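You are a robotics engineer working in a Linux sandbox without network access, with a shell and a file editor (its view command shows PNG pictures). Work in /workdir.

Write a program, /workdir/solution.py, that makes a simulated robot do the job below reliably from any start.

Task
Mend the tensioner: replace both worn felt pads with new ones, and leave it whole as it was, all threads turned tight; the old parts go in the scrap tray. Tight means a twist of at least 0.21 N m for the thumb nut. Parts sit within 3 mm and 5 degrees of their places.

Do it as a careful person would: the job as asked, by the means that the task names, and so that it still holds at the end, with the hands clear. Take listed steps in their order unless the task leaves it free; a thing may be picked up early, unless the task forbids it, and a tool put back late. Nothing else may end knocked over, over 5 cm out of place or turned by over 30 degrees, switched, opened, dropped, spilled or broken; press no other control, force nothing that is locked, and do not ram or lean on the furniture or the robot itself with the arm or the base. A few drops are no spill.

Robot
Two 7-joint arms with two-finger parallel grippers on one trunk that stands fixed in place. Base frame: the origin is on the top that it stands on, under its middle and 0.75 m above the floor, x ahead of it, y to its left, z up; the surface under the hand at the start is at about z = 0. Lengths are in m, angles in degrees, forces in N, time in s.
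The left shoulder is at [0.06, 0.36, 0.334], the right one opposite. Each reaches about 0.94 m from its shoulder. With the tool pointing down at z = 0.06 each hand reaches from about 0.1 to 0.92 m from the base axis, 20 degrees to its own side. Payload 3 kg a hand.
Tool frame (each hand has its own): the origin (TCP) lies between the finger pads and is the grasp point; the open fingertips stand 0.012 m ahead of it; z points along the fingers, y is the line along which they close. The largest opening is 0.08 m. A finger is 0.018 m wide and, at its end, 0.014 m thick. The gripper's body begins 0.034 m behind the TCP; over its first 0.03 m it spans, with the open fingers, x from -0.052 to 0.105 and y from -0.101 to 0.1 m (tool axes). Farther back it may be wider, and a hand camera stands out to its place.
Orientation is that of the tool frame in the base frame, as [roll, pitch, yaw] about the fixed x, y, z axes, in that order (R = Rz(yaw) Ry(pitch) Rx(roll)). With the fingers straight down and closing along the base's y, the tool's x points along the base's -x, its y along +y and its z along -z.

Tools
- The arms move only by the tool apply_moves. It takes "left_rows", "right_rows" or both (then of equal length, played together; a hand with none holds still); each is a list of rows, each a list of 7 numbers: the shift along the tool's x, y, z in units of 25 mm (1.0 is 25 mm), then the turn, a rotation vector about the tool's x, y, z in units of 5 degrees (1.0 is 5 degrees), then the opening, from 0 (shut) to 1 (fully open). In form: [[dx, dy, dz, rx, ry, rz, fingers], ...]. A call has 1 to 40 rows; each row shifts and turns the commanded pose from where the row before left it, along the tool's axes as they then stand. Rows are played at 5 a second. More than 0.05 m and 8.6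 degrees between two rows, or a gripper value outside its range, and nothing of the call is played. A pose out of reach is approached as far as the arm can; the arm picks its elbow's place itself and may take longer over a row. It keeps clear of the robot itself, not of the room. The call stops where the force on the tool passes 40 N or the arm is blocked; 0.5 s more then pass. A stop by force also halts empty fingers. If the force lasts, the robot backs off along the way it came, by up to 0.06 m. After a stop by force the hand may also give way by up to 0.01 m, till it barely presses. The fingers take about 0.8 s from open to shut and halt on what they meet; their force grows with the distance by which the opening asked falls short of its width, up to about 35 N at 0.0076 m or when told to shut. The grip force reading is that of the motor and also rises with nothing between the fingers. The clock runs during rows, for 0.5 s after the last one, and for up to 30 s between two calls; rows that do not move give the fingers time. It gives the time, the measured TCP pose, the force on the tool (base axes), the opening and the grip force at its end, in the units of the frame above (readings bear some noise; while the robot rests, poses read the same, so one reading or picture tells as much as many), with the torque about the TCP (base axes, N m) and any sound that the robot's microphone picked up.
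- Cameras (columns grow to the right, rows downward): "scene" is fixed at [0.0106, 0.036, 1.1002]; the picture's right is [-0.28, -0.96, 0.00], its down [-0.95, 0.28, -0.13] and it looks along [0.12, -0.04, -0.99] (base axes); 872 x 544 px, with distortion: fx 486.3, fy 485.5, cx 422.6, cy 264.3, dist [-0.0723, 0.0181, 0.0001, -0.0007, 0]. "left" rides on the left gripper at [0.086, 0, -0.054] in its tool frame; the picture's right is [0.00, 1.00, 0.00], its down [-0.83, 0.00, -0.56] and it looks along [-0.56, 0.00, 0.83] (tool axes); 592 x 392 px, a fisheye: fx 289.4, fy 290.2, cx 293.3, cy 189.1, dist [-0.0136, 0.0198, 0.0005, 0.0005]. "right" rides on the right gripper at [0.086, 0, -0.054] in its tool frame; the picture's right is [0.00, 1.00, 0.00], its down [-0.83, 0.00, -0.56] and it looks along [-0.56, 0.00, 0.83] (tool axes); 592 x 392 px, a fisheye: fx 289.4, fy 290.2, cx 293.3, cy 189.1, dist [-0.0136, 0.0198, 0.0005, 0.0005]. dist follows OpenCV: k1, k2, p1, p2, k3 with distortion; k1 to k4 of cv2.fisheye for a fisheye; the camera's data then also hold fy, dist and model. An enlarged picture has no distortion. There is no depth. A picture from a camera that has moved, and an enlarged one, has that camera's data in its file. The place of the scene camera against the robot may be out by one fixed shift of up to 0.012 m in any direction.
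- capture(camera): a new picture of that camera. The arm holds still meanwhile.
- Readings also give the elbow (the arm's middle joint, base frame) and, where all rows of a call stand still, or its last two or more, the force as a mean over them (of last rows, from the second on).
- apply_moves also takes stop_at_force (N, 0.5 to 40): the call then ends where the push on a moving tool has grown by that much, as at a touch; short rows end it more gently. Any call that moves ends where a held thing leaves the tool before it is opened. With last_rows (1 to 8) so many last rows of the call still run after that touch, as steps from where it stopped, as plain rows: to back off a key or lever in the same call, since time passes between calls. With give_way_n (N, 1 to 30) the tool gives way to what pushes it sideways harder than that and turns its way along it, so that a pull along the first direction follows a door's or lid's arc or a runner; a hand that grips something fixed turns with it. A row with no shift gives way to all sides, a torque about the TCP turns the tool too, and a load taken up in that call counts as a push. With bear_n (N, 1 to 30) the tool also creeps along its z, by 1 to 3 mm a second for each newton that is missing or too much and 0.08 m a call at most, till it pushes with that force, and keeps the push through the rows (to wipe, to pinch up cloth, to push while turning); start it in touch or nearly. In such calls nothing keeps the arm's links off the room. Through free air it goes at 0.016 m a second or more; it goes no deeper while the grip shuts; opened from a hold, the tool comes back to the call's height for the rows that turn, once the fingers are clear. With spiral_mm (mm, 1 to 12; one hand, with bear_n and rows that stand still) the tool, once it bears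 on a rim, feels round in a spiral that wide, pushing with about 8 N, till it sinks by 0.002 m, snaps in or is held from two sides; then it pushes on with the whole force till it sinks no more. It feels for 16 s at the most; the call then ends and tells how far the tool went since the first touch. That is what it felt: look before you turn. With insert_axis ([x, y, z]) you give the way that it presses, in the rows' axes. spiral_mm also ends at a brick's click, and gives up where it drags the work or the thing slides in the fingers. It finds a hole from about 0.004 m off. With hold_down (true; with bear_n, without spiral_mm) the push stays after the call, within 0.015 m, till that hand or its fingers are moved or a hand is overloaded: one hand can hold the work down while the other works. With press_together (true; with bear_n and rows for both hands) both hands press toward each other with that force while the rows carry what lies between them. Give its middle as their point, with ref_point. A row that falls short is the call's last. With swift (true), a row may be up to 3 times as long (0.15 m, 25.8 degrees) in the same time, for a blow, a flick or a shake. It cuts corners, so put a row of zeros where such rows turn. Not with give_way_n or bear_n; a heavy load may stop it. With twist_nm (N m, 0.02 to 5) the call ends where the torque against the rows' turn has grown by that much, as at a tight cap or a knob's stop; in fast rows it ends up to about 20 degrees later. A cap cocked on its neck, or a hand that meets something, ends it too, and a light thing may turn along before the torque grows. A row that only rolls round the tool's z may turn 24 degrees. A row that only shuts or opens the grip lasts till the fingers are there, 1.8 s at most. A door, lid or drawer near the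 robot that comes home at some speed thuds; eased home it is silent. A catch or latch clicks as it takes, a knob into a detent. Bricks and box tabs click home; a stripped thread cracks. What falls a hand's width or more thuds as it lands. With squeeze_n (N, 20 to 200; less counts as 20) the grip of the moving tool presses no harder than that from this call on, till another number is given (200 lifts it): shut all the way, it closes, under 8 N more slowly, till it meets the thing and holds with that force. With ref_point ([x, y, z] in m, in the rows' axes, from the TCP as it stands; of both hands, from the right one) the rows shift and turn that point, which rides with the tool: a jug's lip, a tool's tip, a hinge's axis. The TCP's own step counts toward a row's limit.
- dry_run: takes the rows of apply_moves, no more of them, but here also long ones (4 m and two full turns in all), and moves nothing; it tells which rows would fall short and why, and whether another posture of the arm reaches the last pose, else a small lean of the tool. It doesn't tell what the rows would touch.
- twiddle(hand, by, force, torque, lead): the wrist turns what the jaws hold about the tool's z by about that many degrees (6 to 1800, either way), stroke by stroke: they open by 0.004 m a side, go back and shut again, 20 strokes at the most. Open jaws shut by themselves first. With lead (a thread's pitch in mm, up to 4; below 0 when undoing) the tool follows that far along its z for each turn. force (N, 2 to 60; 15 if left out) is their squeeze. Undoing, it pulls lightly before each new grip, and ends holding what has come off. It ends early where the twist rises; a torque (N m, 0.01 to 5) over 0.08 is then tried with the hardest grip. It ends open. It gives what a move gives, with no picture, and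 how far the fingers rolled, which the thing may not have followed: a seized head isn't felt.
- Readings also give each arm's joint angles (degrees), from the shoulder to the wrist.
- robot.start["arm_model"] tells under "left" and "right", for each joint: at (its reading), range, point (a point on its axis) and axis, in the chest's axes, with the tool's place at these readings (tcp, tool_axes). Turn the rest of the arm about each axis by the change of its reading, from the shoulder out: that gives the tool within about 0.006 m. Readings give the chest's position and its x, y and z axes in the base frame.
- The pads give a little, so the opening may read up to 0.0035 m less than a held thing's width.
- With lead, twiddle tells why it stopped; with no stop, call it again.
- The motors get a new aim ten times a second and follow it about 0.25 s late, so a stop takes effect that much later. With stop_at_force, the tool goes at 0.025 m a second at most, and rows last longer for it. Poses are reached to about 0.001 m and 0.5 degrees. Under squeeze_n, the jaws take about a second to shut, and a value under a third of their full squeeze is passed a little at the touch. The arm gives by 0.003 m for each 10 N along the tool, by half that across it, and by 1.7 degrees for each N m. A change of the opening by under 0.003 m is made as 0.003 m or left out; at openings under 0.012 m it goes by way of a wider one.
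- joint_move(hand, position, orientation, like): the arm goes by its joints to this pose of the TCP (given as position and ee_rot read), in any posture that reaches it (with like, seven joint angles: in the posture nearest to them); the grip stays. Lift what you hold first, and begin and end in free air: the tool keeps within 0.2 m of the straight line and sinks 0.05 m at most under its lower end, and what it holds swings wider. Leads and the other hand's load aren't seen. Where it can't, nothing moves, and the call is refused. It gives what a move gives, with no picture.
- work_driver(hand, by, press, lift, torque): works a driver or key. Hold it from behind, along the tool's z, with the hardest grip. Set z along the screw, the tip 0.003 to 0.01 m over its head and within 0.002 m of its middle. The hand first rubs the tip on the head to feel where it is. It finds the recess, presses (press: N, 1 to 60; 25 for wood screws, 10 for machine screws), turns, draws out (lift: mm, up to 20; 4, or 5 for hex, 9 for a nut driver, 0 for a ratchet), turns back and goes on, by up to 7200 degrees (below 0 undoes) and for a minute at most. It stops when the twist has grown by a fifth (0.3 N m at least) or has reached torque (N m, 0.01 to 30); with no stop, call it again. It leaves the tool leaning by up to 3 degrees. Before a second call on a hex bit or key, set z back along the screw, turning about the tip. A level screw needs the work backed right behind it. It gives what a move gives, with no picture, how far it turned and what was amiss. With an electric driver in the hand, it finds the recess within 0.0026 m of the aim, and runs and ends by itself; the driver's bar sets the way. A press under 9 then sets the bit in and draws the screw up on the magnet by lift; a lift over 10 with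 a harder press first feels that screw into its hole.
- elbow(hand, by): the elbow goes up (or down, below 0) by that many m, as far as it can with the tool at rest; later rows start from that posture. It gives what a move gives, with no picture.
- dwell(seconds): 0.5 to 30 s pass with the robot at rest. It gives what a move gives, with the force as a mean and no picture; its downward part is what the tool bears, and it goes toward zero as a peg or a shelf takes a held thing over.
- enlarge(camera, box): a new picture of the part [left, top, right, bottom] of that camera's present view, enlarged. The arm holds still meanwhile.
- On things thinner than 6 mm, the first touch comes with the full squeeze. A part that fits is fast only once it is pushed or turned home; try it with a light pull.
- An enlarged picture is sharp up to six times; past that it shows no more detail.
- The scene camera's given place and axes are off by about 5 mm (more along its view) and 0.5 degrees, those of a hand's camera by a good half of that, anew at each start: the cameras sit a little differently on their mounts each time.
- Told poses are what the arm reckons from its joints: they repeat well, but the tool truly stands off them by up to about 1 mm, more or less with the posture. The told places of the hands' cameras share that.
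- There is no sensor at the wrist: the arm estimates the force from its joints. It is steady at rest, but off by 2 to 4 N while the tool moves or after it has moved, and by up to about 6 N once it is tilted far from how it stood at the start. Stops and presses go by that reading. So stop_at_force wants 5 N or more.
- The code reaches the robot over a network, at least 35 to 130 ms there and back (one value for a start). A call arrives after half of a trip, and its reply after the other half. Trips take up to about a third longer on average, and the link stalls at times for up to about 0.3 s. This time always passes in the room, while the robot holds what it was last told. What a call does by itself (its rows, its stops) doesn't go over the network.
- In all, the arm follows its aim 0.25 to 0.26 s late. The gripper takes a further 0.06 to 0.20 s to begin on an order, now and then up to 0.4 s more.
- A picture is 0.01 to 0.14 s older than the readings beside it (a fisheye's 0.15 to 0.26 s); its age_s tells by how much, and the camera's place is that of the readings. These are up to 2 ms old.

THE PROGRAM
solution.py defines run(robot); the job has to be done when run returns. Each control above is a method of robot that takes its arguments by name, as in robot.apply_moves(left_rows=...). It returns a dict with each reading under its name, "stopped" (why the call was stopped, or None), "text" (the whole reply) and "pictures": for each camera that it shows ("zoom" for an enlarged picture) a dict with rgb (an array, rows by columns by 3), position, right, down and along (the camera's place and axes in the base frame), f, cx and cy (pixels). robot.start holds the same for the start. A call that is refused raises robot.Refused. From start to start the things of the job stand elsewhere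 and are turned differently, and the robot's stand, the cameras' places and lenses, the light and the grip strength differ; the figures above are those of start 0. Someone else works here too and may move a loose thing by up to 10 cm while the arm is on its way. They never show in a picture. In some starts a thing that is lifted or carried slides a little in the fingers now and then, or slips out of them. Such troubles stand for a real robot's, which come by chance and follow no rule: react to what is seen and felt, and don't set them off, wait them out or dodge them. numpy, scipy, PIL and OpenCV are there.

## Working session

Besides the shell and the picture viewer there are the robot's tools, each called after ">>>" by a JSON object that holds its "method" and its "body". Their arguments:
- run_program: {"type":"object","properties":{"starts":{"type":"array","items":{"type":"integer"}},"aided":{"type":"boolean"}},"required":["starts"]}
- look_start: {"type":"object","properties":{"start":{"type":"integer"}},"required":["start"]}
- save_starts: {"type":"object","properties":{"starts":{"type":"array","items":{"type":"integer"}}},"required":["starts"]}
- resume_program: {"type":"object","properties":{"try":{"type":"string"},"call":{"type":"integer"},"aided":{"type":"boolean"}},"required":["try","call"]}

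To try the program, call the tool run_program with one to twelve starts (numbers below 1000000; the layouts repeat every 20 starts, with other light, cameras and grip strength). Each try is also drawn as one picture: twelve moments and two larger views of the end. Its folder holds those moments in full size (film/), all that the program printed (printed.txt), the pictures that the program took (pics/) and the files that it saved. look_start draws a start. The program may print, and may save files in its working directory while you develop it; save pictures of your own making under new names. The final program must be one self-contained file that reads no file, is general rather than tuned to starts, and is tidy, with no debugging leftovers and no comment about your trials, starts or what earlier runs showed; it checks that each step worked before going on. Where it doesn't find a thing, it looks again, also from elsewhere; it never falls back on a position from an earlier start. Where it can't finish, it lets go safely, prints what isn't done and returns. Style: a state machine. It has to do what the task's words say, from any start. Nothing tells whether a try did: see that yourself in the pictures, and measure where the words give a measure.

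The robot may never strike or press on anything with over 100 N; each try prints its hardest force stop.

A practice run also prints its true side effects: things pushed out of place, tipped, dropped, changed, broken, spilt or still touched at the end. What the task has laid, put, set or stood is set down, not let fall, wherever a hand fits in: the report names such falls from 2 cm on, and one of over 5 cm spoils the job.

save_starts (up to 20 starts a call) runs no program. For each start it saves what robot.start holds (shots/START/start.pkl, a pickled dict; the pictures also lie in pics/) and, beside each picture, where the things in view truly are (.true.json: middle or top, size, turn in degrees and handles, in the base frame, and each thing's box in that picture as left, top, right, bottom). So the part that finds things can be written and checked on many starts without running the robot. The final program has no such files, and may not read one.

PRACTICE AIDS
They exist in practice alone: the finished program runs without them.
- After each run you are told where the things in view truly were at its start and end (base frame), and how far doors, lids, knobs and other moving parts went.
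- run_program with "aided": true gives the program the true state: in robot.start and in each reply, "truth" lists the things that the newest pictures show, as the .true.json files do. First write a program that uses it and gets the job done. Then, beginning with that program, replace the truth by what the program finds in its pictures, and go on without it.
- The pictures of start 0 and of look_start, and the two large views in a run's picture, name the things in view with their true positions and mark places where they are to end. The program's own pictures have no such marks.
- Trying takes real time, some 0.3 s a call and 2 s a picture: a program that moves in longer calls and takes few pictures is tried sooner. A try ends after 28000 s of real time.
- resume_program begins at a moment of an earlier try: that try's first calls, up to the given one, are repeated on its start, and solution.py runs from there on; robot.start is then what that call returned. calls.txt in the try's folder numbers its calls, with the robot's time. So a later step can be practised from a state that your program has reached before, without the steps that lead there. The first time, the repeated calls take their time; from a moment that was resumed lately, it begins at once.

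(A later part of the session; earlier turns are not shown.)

```bash
cd /workdir; ls; ls dev dev/src; wc -l dev/src/*; cat dev/src/00_head* dev/src/10_parts* dev/src/20_vision*
```

```text
__pycache__
dev
pics
runs
shots
solution.py
start0
dev:
base.py
build.sh
cal014.pkl
dbg.py
e1.py
e10.py
e2.py
e3.py
e4.py
e5.py
e6.py
e7.py
e8.py
e9.py
fk.py
log.sh
mont.py
ov.py
pads.py
sm.sh
src
st.sh
stats.py
sub.py
t1.py
t_cal.py
t_find.py
t_plan.py

dev/src:
00_head.py
10_parts.py
20_vision.py
25_find.py
30_arm.py
40_bench.py
45_plan.py
50_job.py
   13 dev/src/00_head.py
  107 dev/src/10_parts.py
  220 dev/src/20_vision.py
  117 dev/src/25_find.py
  162 dev/src/30_arm.py
  124 dev/src/40_bench.py
  115 dev/src/45_plan.py
  557 dev/src/50_job.py
 1415 total
"""Mend the wire tensioner: replace its two worn felt pads.

The right arm does the work, guided by its hand camera; the left arm is put out of the way.
Lengths are in metres and angles in degrees unless a name says otherwise.
"""
from dataclasses import dataclass, replace
from itertools import islice, product

import cv2
import numpy as np
from scipy.spatial.transform import Rotation


# ---------------------------------------------------------------------------------------------
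# The parts
# ---------------------------------------------------------------------------------------------

@dataclass(frozen=True)
class Kind:
    """Size and look of a part. Its frame lies in the middle of its top, x along its length."""
    name: str
    length: float
    width: float
    height: float
    colour: str
    grip_height: float = 0.0    # of the TCP over its top
    soft: bool = False
    grooved: bool = False


NUT = Kind('thumb nut', 0.030, 0.030, 0.016, 'yellow', 0.001)
GUARD = Kind('wire guard', 0.102, 0.044, 0.008, 'yellow', 0.0055)
PLATE = Kind('pressure plate', 0.094, 0.036, 0.008, 'grey', 0.0055)
NEW_PAD = Kind('new pad', 0.088, 0.028, 0.010, 'grey', 0.0045, soft=True)
WORN_PAD = Kind('worn pad', 0.088, 0.028, 0.010, 'grey', 0.0045, soft=True, grooved=True)
TRAY = Kind('scrap tray', 0.150, 0.130, 0.028, 'red')

WORN_STACK = [WORN_PAD, WORN_PAD, PLATE, GUARD]
MENDED_STACK = [NEW_PAD, NEW_PAD, PLATE, GUARD]

STUD_OFFSET = 0.032
STUD_TOP = 0.081
HOLE_RADIUS = 0.0048
BASE_TOP = 0.010
PEDESTAL_TOP = 0.028
GUARD_TOP = 0.064
NUT_TOP = 0.080
TRAY_FLOOR = 0.004
TRAY_WALL = 0.004
BENCH = (-0.16, 0.70, -0.62, 0.62)

UP = np.array([0.0, 0.0, 1.0])


def turn(axes, degrees):
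    return Rotation.from_euler(axes, degrees, degrees=True).as_matrix()


def wrap(degrees, around=0.0, period=360.0):
    return around + (degrees - around + period / 2) % period - period / 2


def direction(degrees):
    return np.array([np.cos(np.radians(degrees)), np.sin(np.radians(degrees)), 0.0])


def apart(a, b):
    """Distance between two points as seen from above."""
    return float(np.hypot(a[0] - b[0], a[1] - b[1]))


def lattice(xs, ys, zs):
    return np.stack(np.meshgrid(xs, ys, zs, indexing='ij'), -1).reshape(-1, 3)


@dataclass(frozen=True, eq=False)
class Frame:
    """A position and an orientation."""
    p: np.ndarray
    R: np.ndarray

    @staticmethod
    def level(x, y, z, yaw=0.0):
        return Frame(np.array([x, y, z], float), turn('z', yaw))

    def __matmul__(self, other):
        return Frame(self.p + self.R @ other.p, self.R @ other.R)

    def inverse(self):
        return Frame(-self.R.T @ self.p, self.R.T)

    def apply(self, points):
        return np.asarray(points) @ self.R.T + self.p

    def nudged(self, step):
        """This frame after a shift and a rotation vector (radians) along its own axes."""
        return self @ Frame(np.array(step[:3], float), Rotation.from_rotvec(step[3:6]).as_matrix())

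    def at_height(self, z):
        return Frame(np.array([self.p[0], self.p[1], z]), self.R)

    def facing(self, yaw):
        """This frame, or the same turned end for end if that lies nearer to a yaw."""
        return self @ Frame.level(0, 0, 0, wrap(self.yaw, yaw, 180) - self.yaw)

    @property
    def yaw(self):
        return float(np.degrees(np.arctan2(self.R[1, 0], self.R[0, 0])))

    @property
    def angle(self):
        return float(np.degrees(Rotation.from_matrix(self.R).magnitude()))


@dataclass(eq=False)
class Part:
    kind: Kind
    pose: Frame



# ---------------------------------------------------------------------------------------------
# Seeing: pictures, outlines, and fitting the one to the other
# ---------------------------------------------------------------------------------------------

# For each colour of part, the mix of red, green and blue in which it stands out, the mat being grey.
TONES = {'yellow': (0.5, 0.25, -0.75), 'grey': (1.0, -0.5, -0.5), 'red': (0.6, -0.3, -0.3)}


class View:
    """A picture of the hand's fisheye camera.

    mount is the error of the camera's told pose; the colours are scaled so that the mat is grey.
    """

    def __init__(self, picture, mount, mat_colour):
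        self.rgb = cv2.GaussianBlur(picture['rgb'].astype(np.float32), (0, 0), 0.7)
        self.rgb /= np.float32(mat_colour)
        self.told = Frame(np.array(picture['position'], float),
                          np.array([picture['right'], picture['down'], picture['along']], float).T)
        self.focal = np.array([picture['f'], picture['fy']])
        self.centre = np.array([picture['cx'], picture['cy']])
        self.dist = picture['dist']
        self.camera = self.told.nudged(mount)

    def project(self, points, camera=None):
        local = (camera or self.camera).inverse().apply(points)
        off_axis = np.maximum(np.hypot(local[..., 0], local[..., 1]), 1e-9)
        angle = np.arctan2(off_axis, local[..., 2])
        bent = angle * np.polyval([*self.dist[3::-1], 1.0], angle ** 2)
        return self.centre + self.focal * local[..., :2] * (bent / off_axis)[..., None]

    def shows(self, pixels):
        rows, columns = self.rgb.shape[:2]
        inside = ((pixels >= 3) & (pixels < [columns - 3, rows - 3])).all(-1)
        return inside & (np.linalg.norm(pixels - self.centre, axis=-1) < 0.5 * columns)

    def colours(self, pixels):
        grid = pixels.reshape(-1, pixels.shape[-2], 2).astype(np.float32)
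        values = cv2.remap(self.rgb, grid, None, cv2.INTER_LINEAR, borderMode=cv2.BORDER_REPLICATE)
        return values.reshape(*pixels.shape[:-1], 3)


def segment(a, b):
    length = np.linalg.norm(b - a)
    along = np.linspace(0.002, length - 0.002, max(2, int(length / 0.003)))[:, None]
    tangent = (b - a) / length
    return a + along * tangent, np.tile(tangent, (len(along), 1))


def arc(x, z, radius, start, end, count):
    angles = np.radians(start + (end - start) * (np.arange(count) + 0.5) / count)
    cos, sin = np.cos(angles), np.sin(angles)
    return (np.stack([x + radius * cos, radius * sin, np.full(count, z)], 1),
            np.sign(end - start) * np.stack([-sin, cos, np.zeros(count)], 1))


def outline(kind, eye):
    """Points and tangents of a part's silhouette and holes as seen from eye, in the part's frame.

    The part lies to the left of each tangent.
    """
    if kind is NUT:
        edges = [arc(0, -0.0004, 0.0148, 0, 360, 36), arc(0, 0, 0.0042, 360, 0, 12)]
    else:
        half = np.array([kind.length / 2, kind.width / 2, 0.0])
        corners = [half * signs for signs in ([1, 1, 0], [-1, 1, 0], [-1, -1, 0], [1, -1, 0])]
        edges = []
        for a, b in zip(corners, corners[1:] + corners[:1]):
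            middle = (a + b) / 2
            side_shows = (eye - middle) @ middle > 0 and kind not in (PLATE, TRAY)
            drop = kind.height * UP * side_shows
            edges.append(segment(a - drop, b - drop))
        if kind is not TRAY:
            edges += [arc(x, 0, HOLE_RADIUS, 360, 0, 14) for x in (-STUD_OFFSET, STUD_OFFSET)]
    return np.vstack([e[0] for e in edges]), np.vstack([e[1] for e in edges])


def hidden(points, eye, uprights):
    """Which points lie behind one of the upright cylinders (x, y, radius, top) as seen from eye."""
    behind = np.zeros(len(points), bool)
    for x, y, radius, top in uprights:
        reach = np.clip((top - points[:, 2]) / (eye[2] - points[:, 2]), 0, 1)
        ray = (eye - points)[:, :2] * reach[:, None]
        to_axis = np.array([x, y]) - points[:, :2]
        share = np.clip((to_axis * ray).sum(1) / ((ray ** 2).sum(1) + 1e-12), 0, 1)
        behind |= np.linalg.norm(to_axis - share[:, None] * ray, axis=1) < radius
    return behind


class Edges:
    """How strong an edge a picture has across each point of a part's outline, near a pose."""
    STEP = 0.5
    FAINT = 0.012

    def __init__(self, view, kind, pose, reach, uprights=()):
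        eye = view.camera.p
        points, tangents = outline(kind, pose.inverse().apply(eye))
        pixels = view.project(pose.apply(points))
        keep = view.shows(pixels) & ~hidden(pose.apply(points), eye, uprights)
        self.in_view = view.shows(pixels).mean()
        self.view, self.points, self.pixels = view, points[keep], pixels[keep]
        along = view.project(pose.apply(self.points + 1e-4 * tangents[keep])) - self.pixels
        along /= np.linalg.norm(along, axis=1, keepdims=True) + 1e-12
        self.normals = along[:, ::-1] * [-1, 1]
        self.offsets = np.arange(-reach, reach + 0.01, self.STEP)
        self.strength = np.zeros((len(self.points), len(self.offsets)))
        if len(self.points):
            across = np.arange(-reach - 1, reach + 1.01, self.STEP)
            lines = self.pixels[:, None] + across[:, None] * self.normals[:, None]
            profile = np.mean([view.colours(lines + k * along[:, None]) for k in (-1, 0, 1)], axis=0)
            tone = profile @ TONES[kind.colour]
            fall = np.maximum(0, tone[:, :-4] - tone[:, 4:]) / 2
            self.strength = fall / (profile[..., 1].mean(1, keepdims=True) + 30)

    def shifts(self, pose, mount=None):
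        """How far each point moves across its edge when the pose and the mount change to these."""
        camera = None if mount is None else self.view.told.nudged(mount)
        return ((self.view.project(pose.apply(self.points), camera) - self.pixels) * self.normals).sum(1)

    def peaks(self):
        """For each point the offset of the likeliest edge, and the trust in it."""
        s = self.strength
        inner = s[:, 1:-1]
        worth = (inner >= s[:, :-2]) * (inner > s[:, 2:]) * inner / (inner + 3 * self.FAINT)
        worth = worth * np.exp(-0.5 * (self.offsets[1:-1] / (0.6 * self.offsets[-1])) ** 2)
        rows, best = np.arange(len(s)), worth.argmax(1) + 1
        before, at, after = s[rows, best - 1], s[rows, best], s[rows, best + 1]
        fraction = np.clip((before - after) / np.minimum(2 * (before - 2 * at + after), -1e-9), -0.5, 0.5)
        trust = (worth.max(1) > 0) * at ** 2 / (at ** 2 + (2 * self.FAINT) ** 2)
        return self.offsets[best] + fraction * self.STEP, trust


def slopes(function, size):
    """Jacobian at zero of a function of a small step."""
    base = function(np.zeros(size))
    return np.stack([(function(step) - base) / 1e-5 for step in np.eye(size) * 1e-5], 1)


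def vote(view, kind, pose, spans, uprights=()):
    """Of a grid of poses within spans (three shifts, three turns), the one best on the edges."""
    spans = np.array([*spans[:3], *np.radians(spans[3:])])
    edges = Edges(view, kind, pose, 1, uprights)
    if len(edges.points) < 10:
        return pose
    gain = slopes(lambda step: edges.shifts(pose.nudged(step)), 6)
    sweep = np.abs(gain).max(0) * spans
    edges = Edges(view, kind, pose, min(40, np.ceil(sweep.sum()) + 2), uprights)
    counts = np.minimum(np.ceil(sweep / 1.2), 9).astype(int)
    grid = np.stack(np.meshgrid(*[np.linspace(-s, s, 2 * n + 1) for s, n in zip(spans, counts)]), -1)
    grid = grid.reshape(-1, 6)
    columns = np.rint((grid @ gain.T - edges.offsets[0]) / edges.STEP).astype(int)
    worth = edges.strength / (edges.strength + 3 * edges.FAINT)
    scores = worth[np.arange(len(gain)), np.clip(columns, 0, len(edges.offsets) - 1)].mean(1)
    return pose.nudged(grid[scores.argmax()])


def robust_step(gain, offsets, trust, scatter, so_far):
    """Least-squares step that brings edge points onto their edges, deaf to stray ones.

    scatter holds how far each unknown is expected to stray, so_far how far it has strayed.
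    """
    step, prior = np.zeros(len(scatter)), np.diag(1 / np.maximum(scatter, 1e-9) ** 2)
    for tolerance in (3.0, 1.5, 0.8, 0.6, 0.6):
        weights = trust / (1 + ((offsets - gain @ step) / tolerance) ** 2) ** 2
        step = np.linalg.solve((gain.T * weights) @ gain + prior, (gain.T * weights) @ offsets - prior @ so_far)
    return step


def support(view, kind, pose, uprights=()):
    """The share of a part's outline that lies on an edge of the picture."""
    edges = Edges(view, kind, pose, 2.5, uprights)
    if len(edges.points) < 10 or edges.in_view < 0.6:
        return 0.0
    offsets, trust = edges.peaks()
    return float(np.mean((np.abs(offsets) < 1.0) * np.minimum(1, trust / 0.3)))


def fit(view, kind, pose, scatter, uprights=()):
    """Refine a pose that is right to a few pixels; scatter (shifts, turns) is how unsure it is."""
    scatter = np.array([*scatter[:3], *np.radians(scatter[3:])])
    so_far = np.zeros(6)
    for reach in (4, 3, 2.5):
        edges = Edges(view, kind, pose, reach, uprights)
        if len(edges.points) < 10:
            break
        gain = slopes(lambda step: edges.shifts(pose.nudged(step)), 6)
        step = robust_step(gain, *edges.peaks(), scatter, so_far)
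        pose, so_far = pose.nudged(step), so_far + step
    return pose


def calibrate(views, pose, uprights):
    """The camera's mount and the guard's pose, from pictures of the guard taken from all round."""
    mount, so_far = np.zeros(6), np.zeros(12)
    scatter = np.array([0.01, 0.01, 0.0002, 0, 0, 0.05, 0.003, 0.003, 0.003, 0.006, 0.006, 0.006])
    seen = []
    for view in views:
        view.camera = view.told
        rough = vote(view, GUARD, pose, (0.009, 0.009, 0, 0, 0, 3), uprights(pose))
        rough = vote(view, GUARD, rough, (0.002, 0.002, 0.008, 0, 0, 0), uprights(rough))
        seen.append(fit(view, GUARD, rough, (0.003, 0.003, 0.003, 0.5, 0.5, 1), uprights(rough)))
    for _ in range(4):
        edges = [Edges(view, GUARD, at, 2.5, uprights(at)) for view, at in zip(views, seen)]

        def shifts(step):
            return np.concatenate([e.shifts(pose.nudged(step[:6]), mount + step[6:]) for e in edges])

        offsets, trust = (np.concatenate(column) for column in zip(*[e.peaks() for e in edges]))
        offsets = offsets - shifts(np.zeros(12))
        gain = slopes(shifts, 12)
        guess = np.linalg.solve((gain.T * trust) @ gain + np.diag(1 / np.maximum(scatter, 1e-9) ** 2),
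                                (gain.T * trust) @ offsets - so_far / np.maximum(scatter, 1e-9) ** 2)
        step = guess + robust_step(gain, offsets - gain @ guess, trust, scatter, so_far + guess)
        pose, mount, so_far = pose.nudged(step[:6]), mount + step[6:], so_far + step
        for view in views:
            view.camera = view.told.nudged(mount)
        seen = [pose] * len(views)
    return mount, pose
```

```bash
cd /workdir; cat dev/src/25_find* dev/src/30_arm*
```

```text
def ground_grid(z, cell):
    """The points of a level grid over the bench, x along the first axis."""
    xs, ys = np.arange(BENCH[0], BENCH[1], cell), np.arange(BENCH[2], BENCH[3], cell)
    return lattice(xs, ys, [z]).reshape(len(xs), len(ys), 3)


def plan_view(view, grid):
    """The picture laid onto a grid: red and blue over green, and where the picture tells them."""
    pixels = view.project(grid)
    colours = view.colours(pixels) + 4
    ray = view.camera.p - grid
    told = view.shows(pixels) & (ray[..., 2] > 0.3 * np.linalg.norm(ray, axis=-1))
    return colours[..., 0] / colours[..., 1], colours[..., 2] / colours[..., 1], told


def has_colour(colour, red, blue):
    if colour == 'yellow':
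        return (red > 1.3) & (blue < 0.68)
    if colour == 'red':
        return (red > 2.1) & (blue > 0.72)
    if colour == 'grey':
        return (red > 1.2) & (red < 2.1) & (blue > 0.72) & (blue < 1.2)
    return (np.abs(np.log(red)) < 0.16) & (np.abs(np.log(blue)) < 0.11)


def mat_colour(view):
    """The commonest tint of the bench in front of the robot."""
    grid = ground_grid(0.0, 0.005)
    red, blue, told = plan_view(view, grid)
    told &= (np.abs(grid[..., 0] - 0.25) < 0.17) & (np.abs(grid[..., 1]) < 0.3)
    return np.array([np.median(red[told]), 1.0, np.median(blue[told])])


def stencil(kind, yaw, cell):
    """A filter that answers 1 to a patch of this part's shape with nothing like it round it."""
    half = int((np.hypot(kind.length, kind.width) / 2 + 0.014) / cell)
    x, y = np.meshgrid(*[np.arange(-half, half + 1) * cell] * 2, indexing='ij')
    cos, sin, _ = direction(yaw)
    if kind is NUT:
        outside = np.hypot(x, y) - kind.width / 2
    else:
        along, across = np.abs(x * cos + y * sin), np.abs(y * cos - x * sin)
        outside = np.maximum(along - kind.length / 2, across - kind.width / 2)
    inner, ring = outside < 0, (outside > 0.005) & (outside < 0.012)
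    return (inner / inner.sum() - ring / ring.sum()).astype(np.float32)


def patches(view, kind, top):
    """Rough poses of the patches in a picture that have a part's colour and size, best first."""
    cell = 0.004 if kind is TRAY else 0.002
    grid = ground_grid(top - kind.height / 3, cell)
    red, blue, told = plan_view(view, grid)
    alike = (has_colour(kind.colour, red, blue) & told).astype(np.float32)
    best, best_yaw = np.zeros(alike.shape, np.float32), np.zeros(alike.shape, np.float32)
    for yaw in [-90] if kind is NUT else np.arange(-180, 0, 7.5):
        answer = cv2.filter2D(alike, -1, stencil(kind, yaw, cell), borderType=cv2.BORDER_CONSTANT)
        best_yaw[answer > best] = yaw
        best = np.maximum(best, answer)
    found = []
    while len(found) < 8 and best.max() > 0.45:
        at = np.unravel_index(best.argmax(), best.shape)
        found.append(Frame.level(*grid[at][:2], top, float(best_yaw[at])))
        local = np.abs(found[-1].inverse().apply(grid))
        best[(local[..., 0] < 0.85 * kind.length) & (local[..., 1] < 0.85 * kind.width)] = 0
    return found


def top_colours(view, kind, pose):
    """The colours along a part's top, between its holes."""
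    points = lattice(np.linspace(-0.22, 0.22, 21) * kind.length, np.linspace(-0.3, 0.3, 7) * kind.width, [0])
    return np.median(view.colours(view.project(pose.apply(points))).reshape(21, 7, 3), axis=1) + 4


def is_grooved(colours):
    """Whether the dark groove that the wire has worn runs across the middle."""
    green = colours[:, 1]
    return green[6:15].min() < 0.8 * min(np.median(green[:6]), np.median(green[15:]))


def looks_like(view, kind, pose):
    colours = top_colours(view, kind, pose)
    red, _, blue = np.median(colours / colours[:, 1:2], axis=0)
    if kind.colour == 'grey' and is_grooved(colours) != kind.grooved:
        return False
    return bool(has_colour(kind.colour, red, blue))


def snap_level(view, kind, guess, span, uprights=()):
    """The level pose near a guess in which a part's outline lies best on the picture's edges."""
    spin = 0 if kind is NUT else 1
    pose = vote(view, kind, guess, (span, span, 0, 0, 0, 6 * spin), uprights)
    pose = vote(view, kind, pose, (0.002, 0.002, 0, 0, 0, 2 * spin), uprights)
    return fit(view, kind, pose, (0.003, 0.003, 0, 0, 0, 3 * spin), uprights)


def is_there(view, kind, pose, uprights=(), least=0.7):
    return support(view, kind, pose, uprights) > least and (kind is TRAY or looks_like(view, kind, pose))


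def find(view, kind, top, least, uprights=lambda pose: ()):
    """The poses of the parts of a kind that lie level in a picture, their tops at that height."""
    poses = (snap_level(view, kind, guess, 0.012, uprights(guess)) for guess in patches(view, kind, top))
    return [pose for pose in poses if is_there(view, kind, pose, uprights(pose), least)]


def studs(site):
    return [site.apply([x, 0, 0]) for x in (STUD_OFFSET, -STUD_OFFSET)]


def bare_studs(site):
    return [(x, y, 0.0058, STUD_TOP) for x, y, _ in studs(site)]


def studs_with_nuts(site):
    return [(x, y, 0.0165, NUT_TOP) for x, y, _ in studs(site)]


# ---------------------------------------------------------------------------------------------
# Moving
# ---------------------------------------------------------------------------------------------

SHOULDER = np.array([0.06, -0.36, 0.334])
WIDE_OPEN = 0.08


class Trouble(Exception):
    """A step did not go as it should."""


@dataclass(frozen=True, eq=False)
class Stance:
    """How the hand stands: pointing down with the tool's x along heading, leant by pitch and roll.

    The heading is not wrapped, so that it also tells how far the wrist is wound.
    """
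    p: np.ndarray
    heading: float
    pitch: float = 0.0
    roll: float = 0.0
    opening: float = WIDE_OPEN

    @staticmethod
    def of(frame, opening, near):
        roll, pitch, yaw = Rotation.from_matrix(frame.R).as_euler('xyz', degrees=True)
        return Stance(frame.p, wrap(yaw, near), -pitch, wrap(roll - 180), opening)

    @property
    def angles(self):
        return np.array([self.heading, self.pitch, self.roll])

    @property
    def frame(self):
        return Frame(self.p, turn('xyz', [180 + self.roll, -self.pitch, self.heading]))

    def at_height(self, z):
        return replace(self, p=np.array([self.p[0], self.p[1], z]))

    def raised(self, rise):
        return replace(self, p=self.p + rise * UP)

    def toward(self, goal, share):
        angles = self.angles + share * (goal.angles - self.angles)
        return Stance(self.p + share * (goal.p - self.p), *angles, goal.opening)


def steps(start, path, shift, swing):
    """The stances on the way from start through those of a path, no farther apart than given."""
    for goal in path:
        count = max(np.linalg.norm(goal.p - start.p) / shift, np.abs(goal.angles - start.angles).sum() / swing)
        count = max(1, int(np.ceil(count - 1e-6)))
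        yield from (start.toward(goal, (k + 1) / count) for k in range(count))
        start = goal


def natural_heading(point):
    """The middle of the wrist's range for work at a point."""
    return np.degrees(np.arctan2(point[1] - SHOULDER[1], point[0] - SHOULDER[0])) - 135


def may_reach(stance, winding=140):
    """A quick test that spares the robot's own one where it is sure to fail."""
    wrist = stance.frame.apply([0, 0, -0.207])
    return 0.265 < apart(wrist, SHOULDER) < 0.82 and abs(stance.heading - natural_heading(wrist)) < winding


class Arm:
    """One arm. It keeps track of the commanded stance, from which all rows count."""

    def __init__(self, robot, side):
        self.robot, self.side, self.reading = robot, side, robot.start
        self.stance = Stance.of(self.frame, self.read('opening'), -180)

    def read(self, name):
        return self.reading[f'{self.side}_{name}']

    @property
    def frame(self):
        return Frame(np.array(self.read('position')), turn('xyz', self.read('ee_rot')))

    @property
    def height(self):
        return self.read('position')[2]

    def rows(self, stances):
        rows = []
        for before, after in zip([self.stance, *stances], stances):
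            change = before.frame.inverse() @ after.frame
            spin = Rotation.from_matrix(change.R).as_rotvec(degrees=True)
            rows.append(np.round([*change.p / 0.025, *spin / 5, min(1.0, after.opening / WIDE_OPEN)], 6).tolist())
        return {f'{self.side}_rows': rows}

    def reaches(self, path):
        rows = self.rows(list(steps(self.stance, path, 0.08, 30))[:40])
        return f'{self.side} hand would fall short' not in self.robot.dry_run(**rows)

    def play(self, path, shift=0.04, swing=8.0, **options):
        """Go through the stances of a path. Returns why the arm stopped early, or None."""
        ahead, alarms = list(steps(self.stance, path, shift, swing)), 0
        while ahead:
            stances, ahead, opening = ahead[:40], ahead[40:], self.read('opening')
            self.reading = self.robot.apply_moves(**self.rows(stances), **options)
            stop = self.reading['stopped']
            error = stances[-1].frame.inverse() @ self.frame
            if not stop and 'bear_n' not in options:
                if np.linalg.norm(error.p) < 0.008 and error.angle < 4:
                    self.stance = stances[-1]
                    continue
                stop = 'the arm fell short'
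            misses = [stance.frame.inverse() @ self.frame for stance in stances]
            row = int(np.argmin([np.linalg.norm(miss.p) + miss.angle / 300 for miss in misses]))
            self.stance = Stance.of(self.frame, stances[row].opening, stances[row].heading)
            still_holds = self.read('finger_force') > 2 and abs(self.read('opening') - opening) < 0.002
            if not (stop and 'left the tool' in stop and still_holds and alarms < 3):
                return stop
            ahead, alarms = list(steps(self.stance, stances[row:] + ahead, shift, swing)), alarms + 1
        return None

    def move(self, *path, **options):
        stop = self.play(path, **options)
        if stop:
            raise Trouble(stop)

    def settle(self, goal):
        """Go to a stance and take out what the reading shows it to be off."""
        self.move(goal)
        for _ in range(4):
            error = goal.frame.inverse() @ self.frame
            if np.linalg.norm(error.p) < 0.0009 and error.angle < 0.8:
                break
            self.stance = goal.toward(Stance.of(self.frame, goal.opening, goal.heading), 0.65)
            self.move(goal)

    def feel(self, z, force=6.0, shift=0.003, slack=0.006):
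        """Go straight up or down to a height. Returns False if the tool met something first.

        The force reading jumps now and then, so a touch more than slack short of that height
        counts only if it comes again.
        """
        start, touched = self.stance, np.inf
        while stop := self.play([start.at_height(z)], shift, stop_at_force=force):
            if 'as was asked' not in stop:
                raise Trouble(stop)
            self.stance = start.at_height(self.height)
            if abs(self.height - z) < slack or abs(self.height - touched) < 0.002:
                return False
            touched = self.height
        return True

    def feel_round(self, force, radius_mm):
        """Press down and circle until what the hand holds sinks."""
        self.play([self.stance] * 3, bear_n=force, spiral_mm=radius_mm)

    def fingers(self, opening):
        self.play([replace(self.stance, opening=opening)])

    def rest(self):
        self.play([self.stance])
```

```bash
cd /workdir; cat dev/src/40_bench* dev/src/45_plan*
```

```text
# ---------------------------------------------------------------------------------------------
# Room on the bench
# ---------------------------------------------------------------------------------------------

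TALL = 0.28
PALM = np.vstack([lattice(np.linspace(-0.027, 0.027, 5), np.linspace(-0.102, 0.102, 19), [-0.035]),
                  lattice([-0.034, 0.034], np.linspace(-0.104, 0.104, 9), [-0.06, -0.1]),
                  lattice(np.linspace(0.07, 0.108, 4), np.linspace(-0.03, 0.03, 5), [-0.04]),
                  lattice([0.05, 0.12], [-0.03, 0, 0.03], [-0.075]),
                  lattice([-0.065, 0, 0.065], [-0.065, 0, 0.065], [-0.12, -0.17, -0.22, -0.28])])


def finger_points(opening):
    """Points on the skin of the fingers, in the tool frame."""
    tip = lattice([-0.009, 0, 0.009], opening / 2 + np.array([0, 0.007, 0.014]), [0.012])
    link = lattice([-0.01, 0.01], [opening / 2], [0]) + np.array([[[0, 0.02, -0.008]], [[0, 0.032, -0.02]]])
    finger = np.vstack([tip, *link])
    return np.vstack([finger, finger * [1, -1, 1]])


def underside(kind, grown=0.0):
    """Points over the bottom of a part, in its own frame."""
    xs, ys = (np.linspace(-half, half, int(half / 0.005) + 2)
              for half in (kind.length / 2 + grown, kind.width / 2 + grown))
    return lattice(xs, ys, [0.001 - kind.height])


@dataclass(frozen=True, eq=False)
class Box:
    """Something that stands on the bench, given by the middle of its top and its extent."""
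    pose: Frame
    length: float
    width: float

    def covers(self, points, margin=0.0):
        local = np.abs(self.pose.inverse().apply(points))
        return (local[..., 0] < self.length / 2 + margin) & (local[..., 1] < self.width / 2 + margin)


LEFT_FOOT = Box(Frame.level(0.02, 0.36, TALL), 0.22, 0.13)


def box_of(part):
    return Box(part.pose, part.kind.length, part.kind.width)


def boxes_at(pose, sizes):
    return [Box((pose @ Frame.level(x, y, 0)).at_height(top), length, width) for x, y, top, length, width in sizes]


def tensioner_boxes(site):
    """Base, its tabs, the stack with its studs, and the spool."""
    return boxes_at(site, [(0, 0.0485, BASE_TOP, 0.140, 0.177), (0, 0, BASE_TOP, 0.188, 0.030),
                           (0, 0, 0.090, 0.102, 0.044), (0, 0.085, 0.088, 0.076, 0.076)])


def tray_boxes(tray):
    """Floor and walls."""
    x, y = (TRAY.length - TRAY_WALL) / 2, (TRAY.width - TRAY_WALL) / 2
    return boxes_at(tray, [(0, 0, TRAY_FLOOR, TRAY.length, TRAY.width),
                           *[(side * x, 0, TRAY.height, TRAY_WALL, TRAY.width) for side in (-1, 1)],
                           *[(0, side * y, TRAY.height, TRAY.length, TRAY_WALL) for side in (-1, 1)]])


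class Bench:
    """How tall things on the bench can be at most: space through which the mat was seen is free."""
    CELL = 0.005

    def __init__(self):
        self.grid = ground_grid(0.0, self.CELL)
        self.heights = np.full(self.grid.shape[:2], TALL, np.float32)

    def add(self, view):
        for z in (0.0, 0.03, 0.06, 0.09, 0.13, 0.18):
            red, blue, told = plan_view(view, self.grid + z * UP)
            free = cv2.erode(np.uint8(told & has_colour('mat', red, blue)), np.ones((3, 3)))
            self.heights[(free > 0) & (self.heights > z)] = z

    def cells(self, points):
        index = np.rint((points[:, :2] - self.grid[0, 0, :2]) / self.CELL).astype(int)
        return tuple(np.clip(index, 0, np.array(self.heights.shape) - 1).T)


class Room:
    """The free space over a bench on which these boxes stand; ignored ones are about to be moved."""

    def __init__(self, bench, boxes, ignored=()):
        self.bench, self.boxes = bench, boxes
        heights = bench.heights.copy()
        for box in [*boxes, *ignored]:
            heights[box.covers(bench.grid, 0.018)] = 0
        by_robot = LEFT_FOOT.covers(bench.grid, 0.07) | (bench.grid[..., 0] < -0.02)
        heights[by_robot] = 0       # the arm keeps clear of the robot by itself
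        heights[LEFT_FOOT.covers(bench.grid)] = TALL
        heights = cv2.morphologyEx(heights, cv2.MORPH_OPEN, np.ones((3, 3)))
        self.heights = cv2.dilate(heights, np.ones((3, 3)))

    def has(self, points):
        if (points[:, 2] < self.heights[self.bench.cells(points)]).any():
            return False
        for box in self.boxes:
            low = points[points[:, 2] < box.pose.p[2]]
            if len(low) and box.covers(low, 0.004).any():
                return False
        return True

    def lies_open(self, kind, pose):
        """Whether there is room round a part, as there is not round a picture of one."""
        rim = underside(kind, 0.018)
        rim = rim[~Box(Frame.level(0, 0, 0), kind.length, kind.width).covers(rim, 0.012)]
        return np.mean(self.heights[self.bench.cells(pose.apply(rim))] < 0.07) > 0.7

    def openness(self):
        """For each cell, the distance to the nearest tall thing."""
        return cv2.distanceTransform(np.uint8(self.heights < 0.1), cv2.DIST_L2, 5) * self.bench.CELL

    def takes(self, stance, load):
        """Whether the hand fits in here, together with the points of its load."""
        tool = stance.frame
        palm = tool.apply(PALM) - 0.004 * UP
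        ends = tool.apply(np.vstack([finger_points(stance.opening), load])) + 0.003 * UP
        return palm[:, 2].min() > 0.008 and self.has(np.vstack([palm, ends]))


# ---------------------------------------------------------------------------------------------
# Choosing grasps, places and ways
# ---------------------------------------------------------------------------------------------

TRAVEL = 0.12       # TCP height for carrying parts about
HIGH = 0.31         # TCP height from which the hand clears all on the bench
NEAR = 0.035        # the last of a descent goes by feel
NO_LOAD = np.zeros((0, 3))


def plain_hold(kind):
    """The frame of a part in the tool frame when it is held squarely by its middle."""
    return Frame(kind.grip_height * UP, turn('x', 180))


def shut_on(kind):
    """Felt is only pinched, since it binds on the studs when squeezed hard."""
    return kind.width - 0.0018 if kind.soft else 0.0


@dataclass(frozen=True)
class Grasp:
    """A way to take hold of a part: off its middle, askew to it, with the hand leant."""
    along: float = 0.0
    skew: float = 0.0
    pitch: float = 0.0
    flip: float = 0.0

    @property
    def awkwardness(self):
        return abs(self.along) / 0.012 + abs(self.skew) / 12 + abs(self.pitch) / 8 + self.flip / 400

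    def stance(self, part):
        kind, pose = part.kind, part.pose @ Frame.level(0, 0, 0, self.flip)
        skew, pitch = np.radians([abs(self.skew), abs(self.pitch)])
        dip = 0.012 * (np.cos(pitch) - 1) + 0.009 * np.sin(pitch)
        point = pose.apply([self.along, 0, 0]) + (kind.grip_height + dip) * UP
        opening = kind.width / np.cos(skew) + 0.018 * np.tan(skew) + 0.016
        return Stance(point, wrap(pose.yaw + self.skew, natural_heading(point)), self.pitch, 0.0, opening)

    def hold(self, part):
        """The part's frame in the tool frame once the fingers have shut and squared it."""
        stance = self.stance(part)
        middle = stance.p - self.along * np.cos(np.radians(self.skew / 1.5)) * direction(stance.heading)
        return stance.frame.inverse() @ Frame.level(*middle[:2], part.pose.p[2], stance.heading)


def grasps(part):
    """All ways to take a part that lies loose, the plainest first."""
    pitches = (0, 10, -10, 19, -19, 30, 38)
    if part.kind is NUT:
        options = product([0], [0], pitches, range(0, 360, 15))
    else:
        options = product((0, 0.012, -0.012, 0.024, -0.024, 0.035, -0.035),
                          (0, 15, -15, 30, -30, 45, -45), pitches, (0, 180))
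    ranked = sorted((Grasp(*option) for option in options), key=lambda grasp: grasp.awkwardness)
    return [grasp for grasp in ranked if grasp.stance(part).opening <= WIDE_OPEN]


def parking_places(kind, site, room, others):
    """Poses on the bare mat from which a part is easily taken again.

    The best lie near the tensioner, but in the open and away from the other loose parts.
    """
    spots = lattice(np.arange(0.12, 0.6, 0.015), np.arange(-0.45, 0.4, 0.015), [kind.height])
    spots = spots[[0.34 < apart(spot, SHOULDER) < 0.68 for spot in spots]]
    cost = np.linalg.norm(spots - site.p, axis=1) - 2.5 * np.minimum(0.17, room.openness()[room.bench.cells(spots)])
    for part in others:
        wish = 0.16 if part.kind is NEW_PAD else 0.08
        cost += 2 * np.maximum(0, wish - np.linalg.norm(spots - part.pose.p, axis=1))
    elbow_room = underside(kind, 0.03)
    for spot, yaw in product(spots[np.argsort(cost)], (-90, -180, 0)):
        pose = Frame.level(*spot, yaw)
        again = Grasp().stance(Part(kind, pose))
        if room.has(pose.apply(elbow_room)) and may_reach(again) and all(
                room.takes(replace(again, p=again.p + 0.012 * direction(way)), NO_LOAD) for way in (0, 90, 180, 270)):
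            yield pose


def tray_places(tray, floors):
    """Poses in the tray for a pad, the plainest first.

    The tray may stand too near the shoulder for an upright hand, so the pad may also be tipped.
    """
    options = product(floors, (0, 90), (0.023, -0.023, 0.012, -0.012, 0), (0, 0.012, -0.012),
                      (0, 8, -8, 14, -14, 20, -20), (0, 10, -10, 20, -20, 30), (0, 180))
    options = sorted(options, key=lambda o: (o[0], abs(o[4]) + 1.6 * abs(o[5]) - 400 * abs(o[2]) + 200 * abs(o[3])))
    for floor, yaw, across, along, roll, pitch, flip in options:
        pose = tray.facing(-90) @ Frame.level(0, 0, 0, yaw) @ Frame.level(along, across, 0, flip)
        pose = pose @ Frame(np.zeros(3), turn('xy', [roll, -pitch]))
        lowest = pose.at_height(0).apply(underside(WORN_PAD))[:, 2].min()
        yield pose.at_height(floor + 0.001 - lowest)


def ways(here, goal, hub):
    """Ways to a stance, each with whether it needs to be checked against the room.

    They go straight, by way of the tensioner, or up and over everything.
    """
    hub = replace(hub, opening=goal.opening)
    turned = replace(hub, heading=goal.heading)
    yield [goal], True
    yield [turned, goal], True
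    yield [replace(hub, heading=here.heading), turned, goal], True
    up, over = here.at_height(max(HIGH, here.p[2])), goal.at_height(max(HIGH, goal.p[2]))
    yield [up, over, goal], False
    yield [up, hub.at_height(HIGH), over, goal], False


def hover_over(goal):
    """Where the hand waits above a stance: straight up at first, then back along its lean."""
    near, axis = goal.raised(NEAR), goal.frame.R[:, 2]
    return replace(near, p=near.p + axis * max(0.0, TRAVEL - near.p[2]) / axis[2])
```

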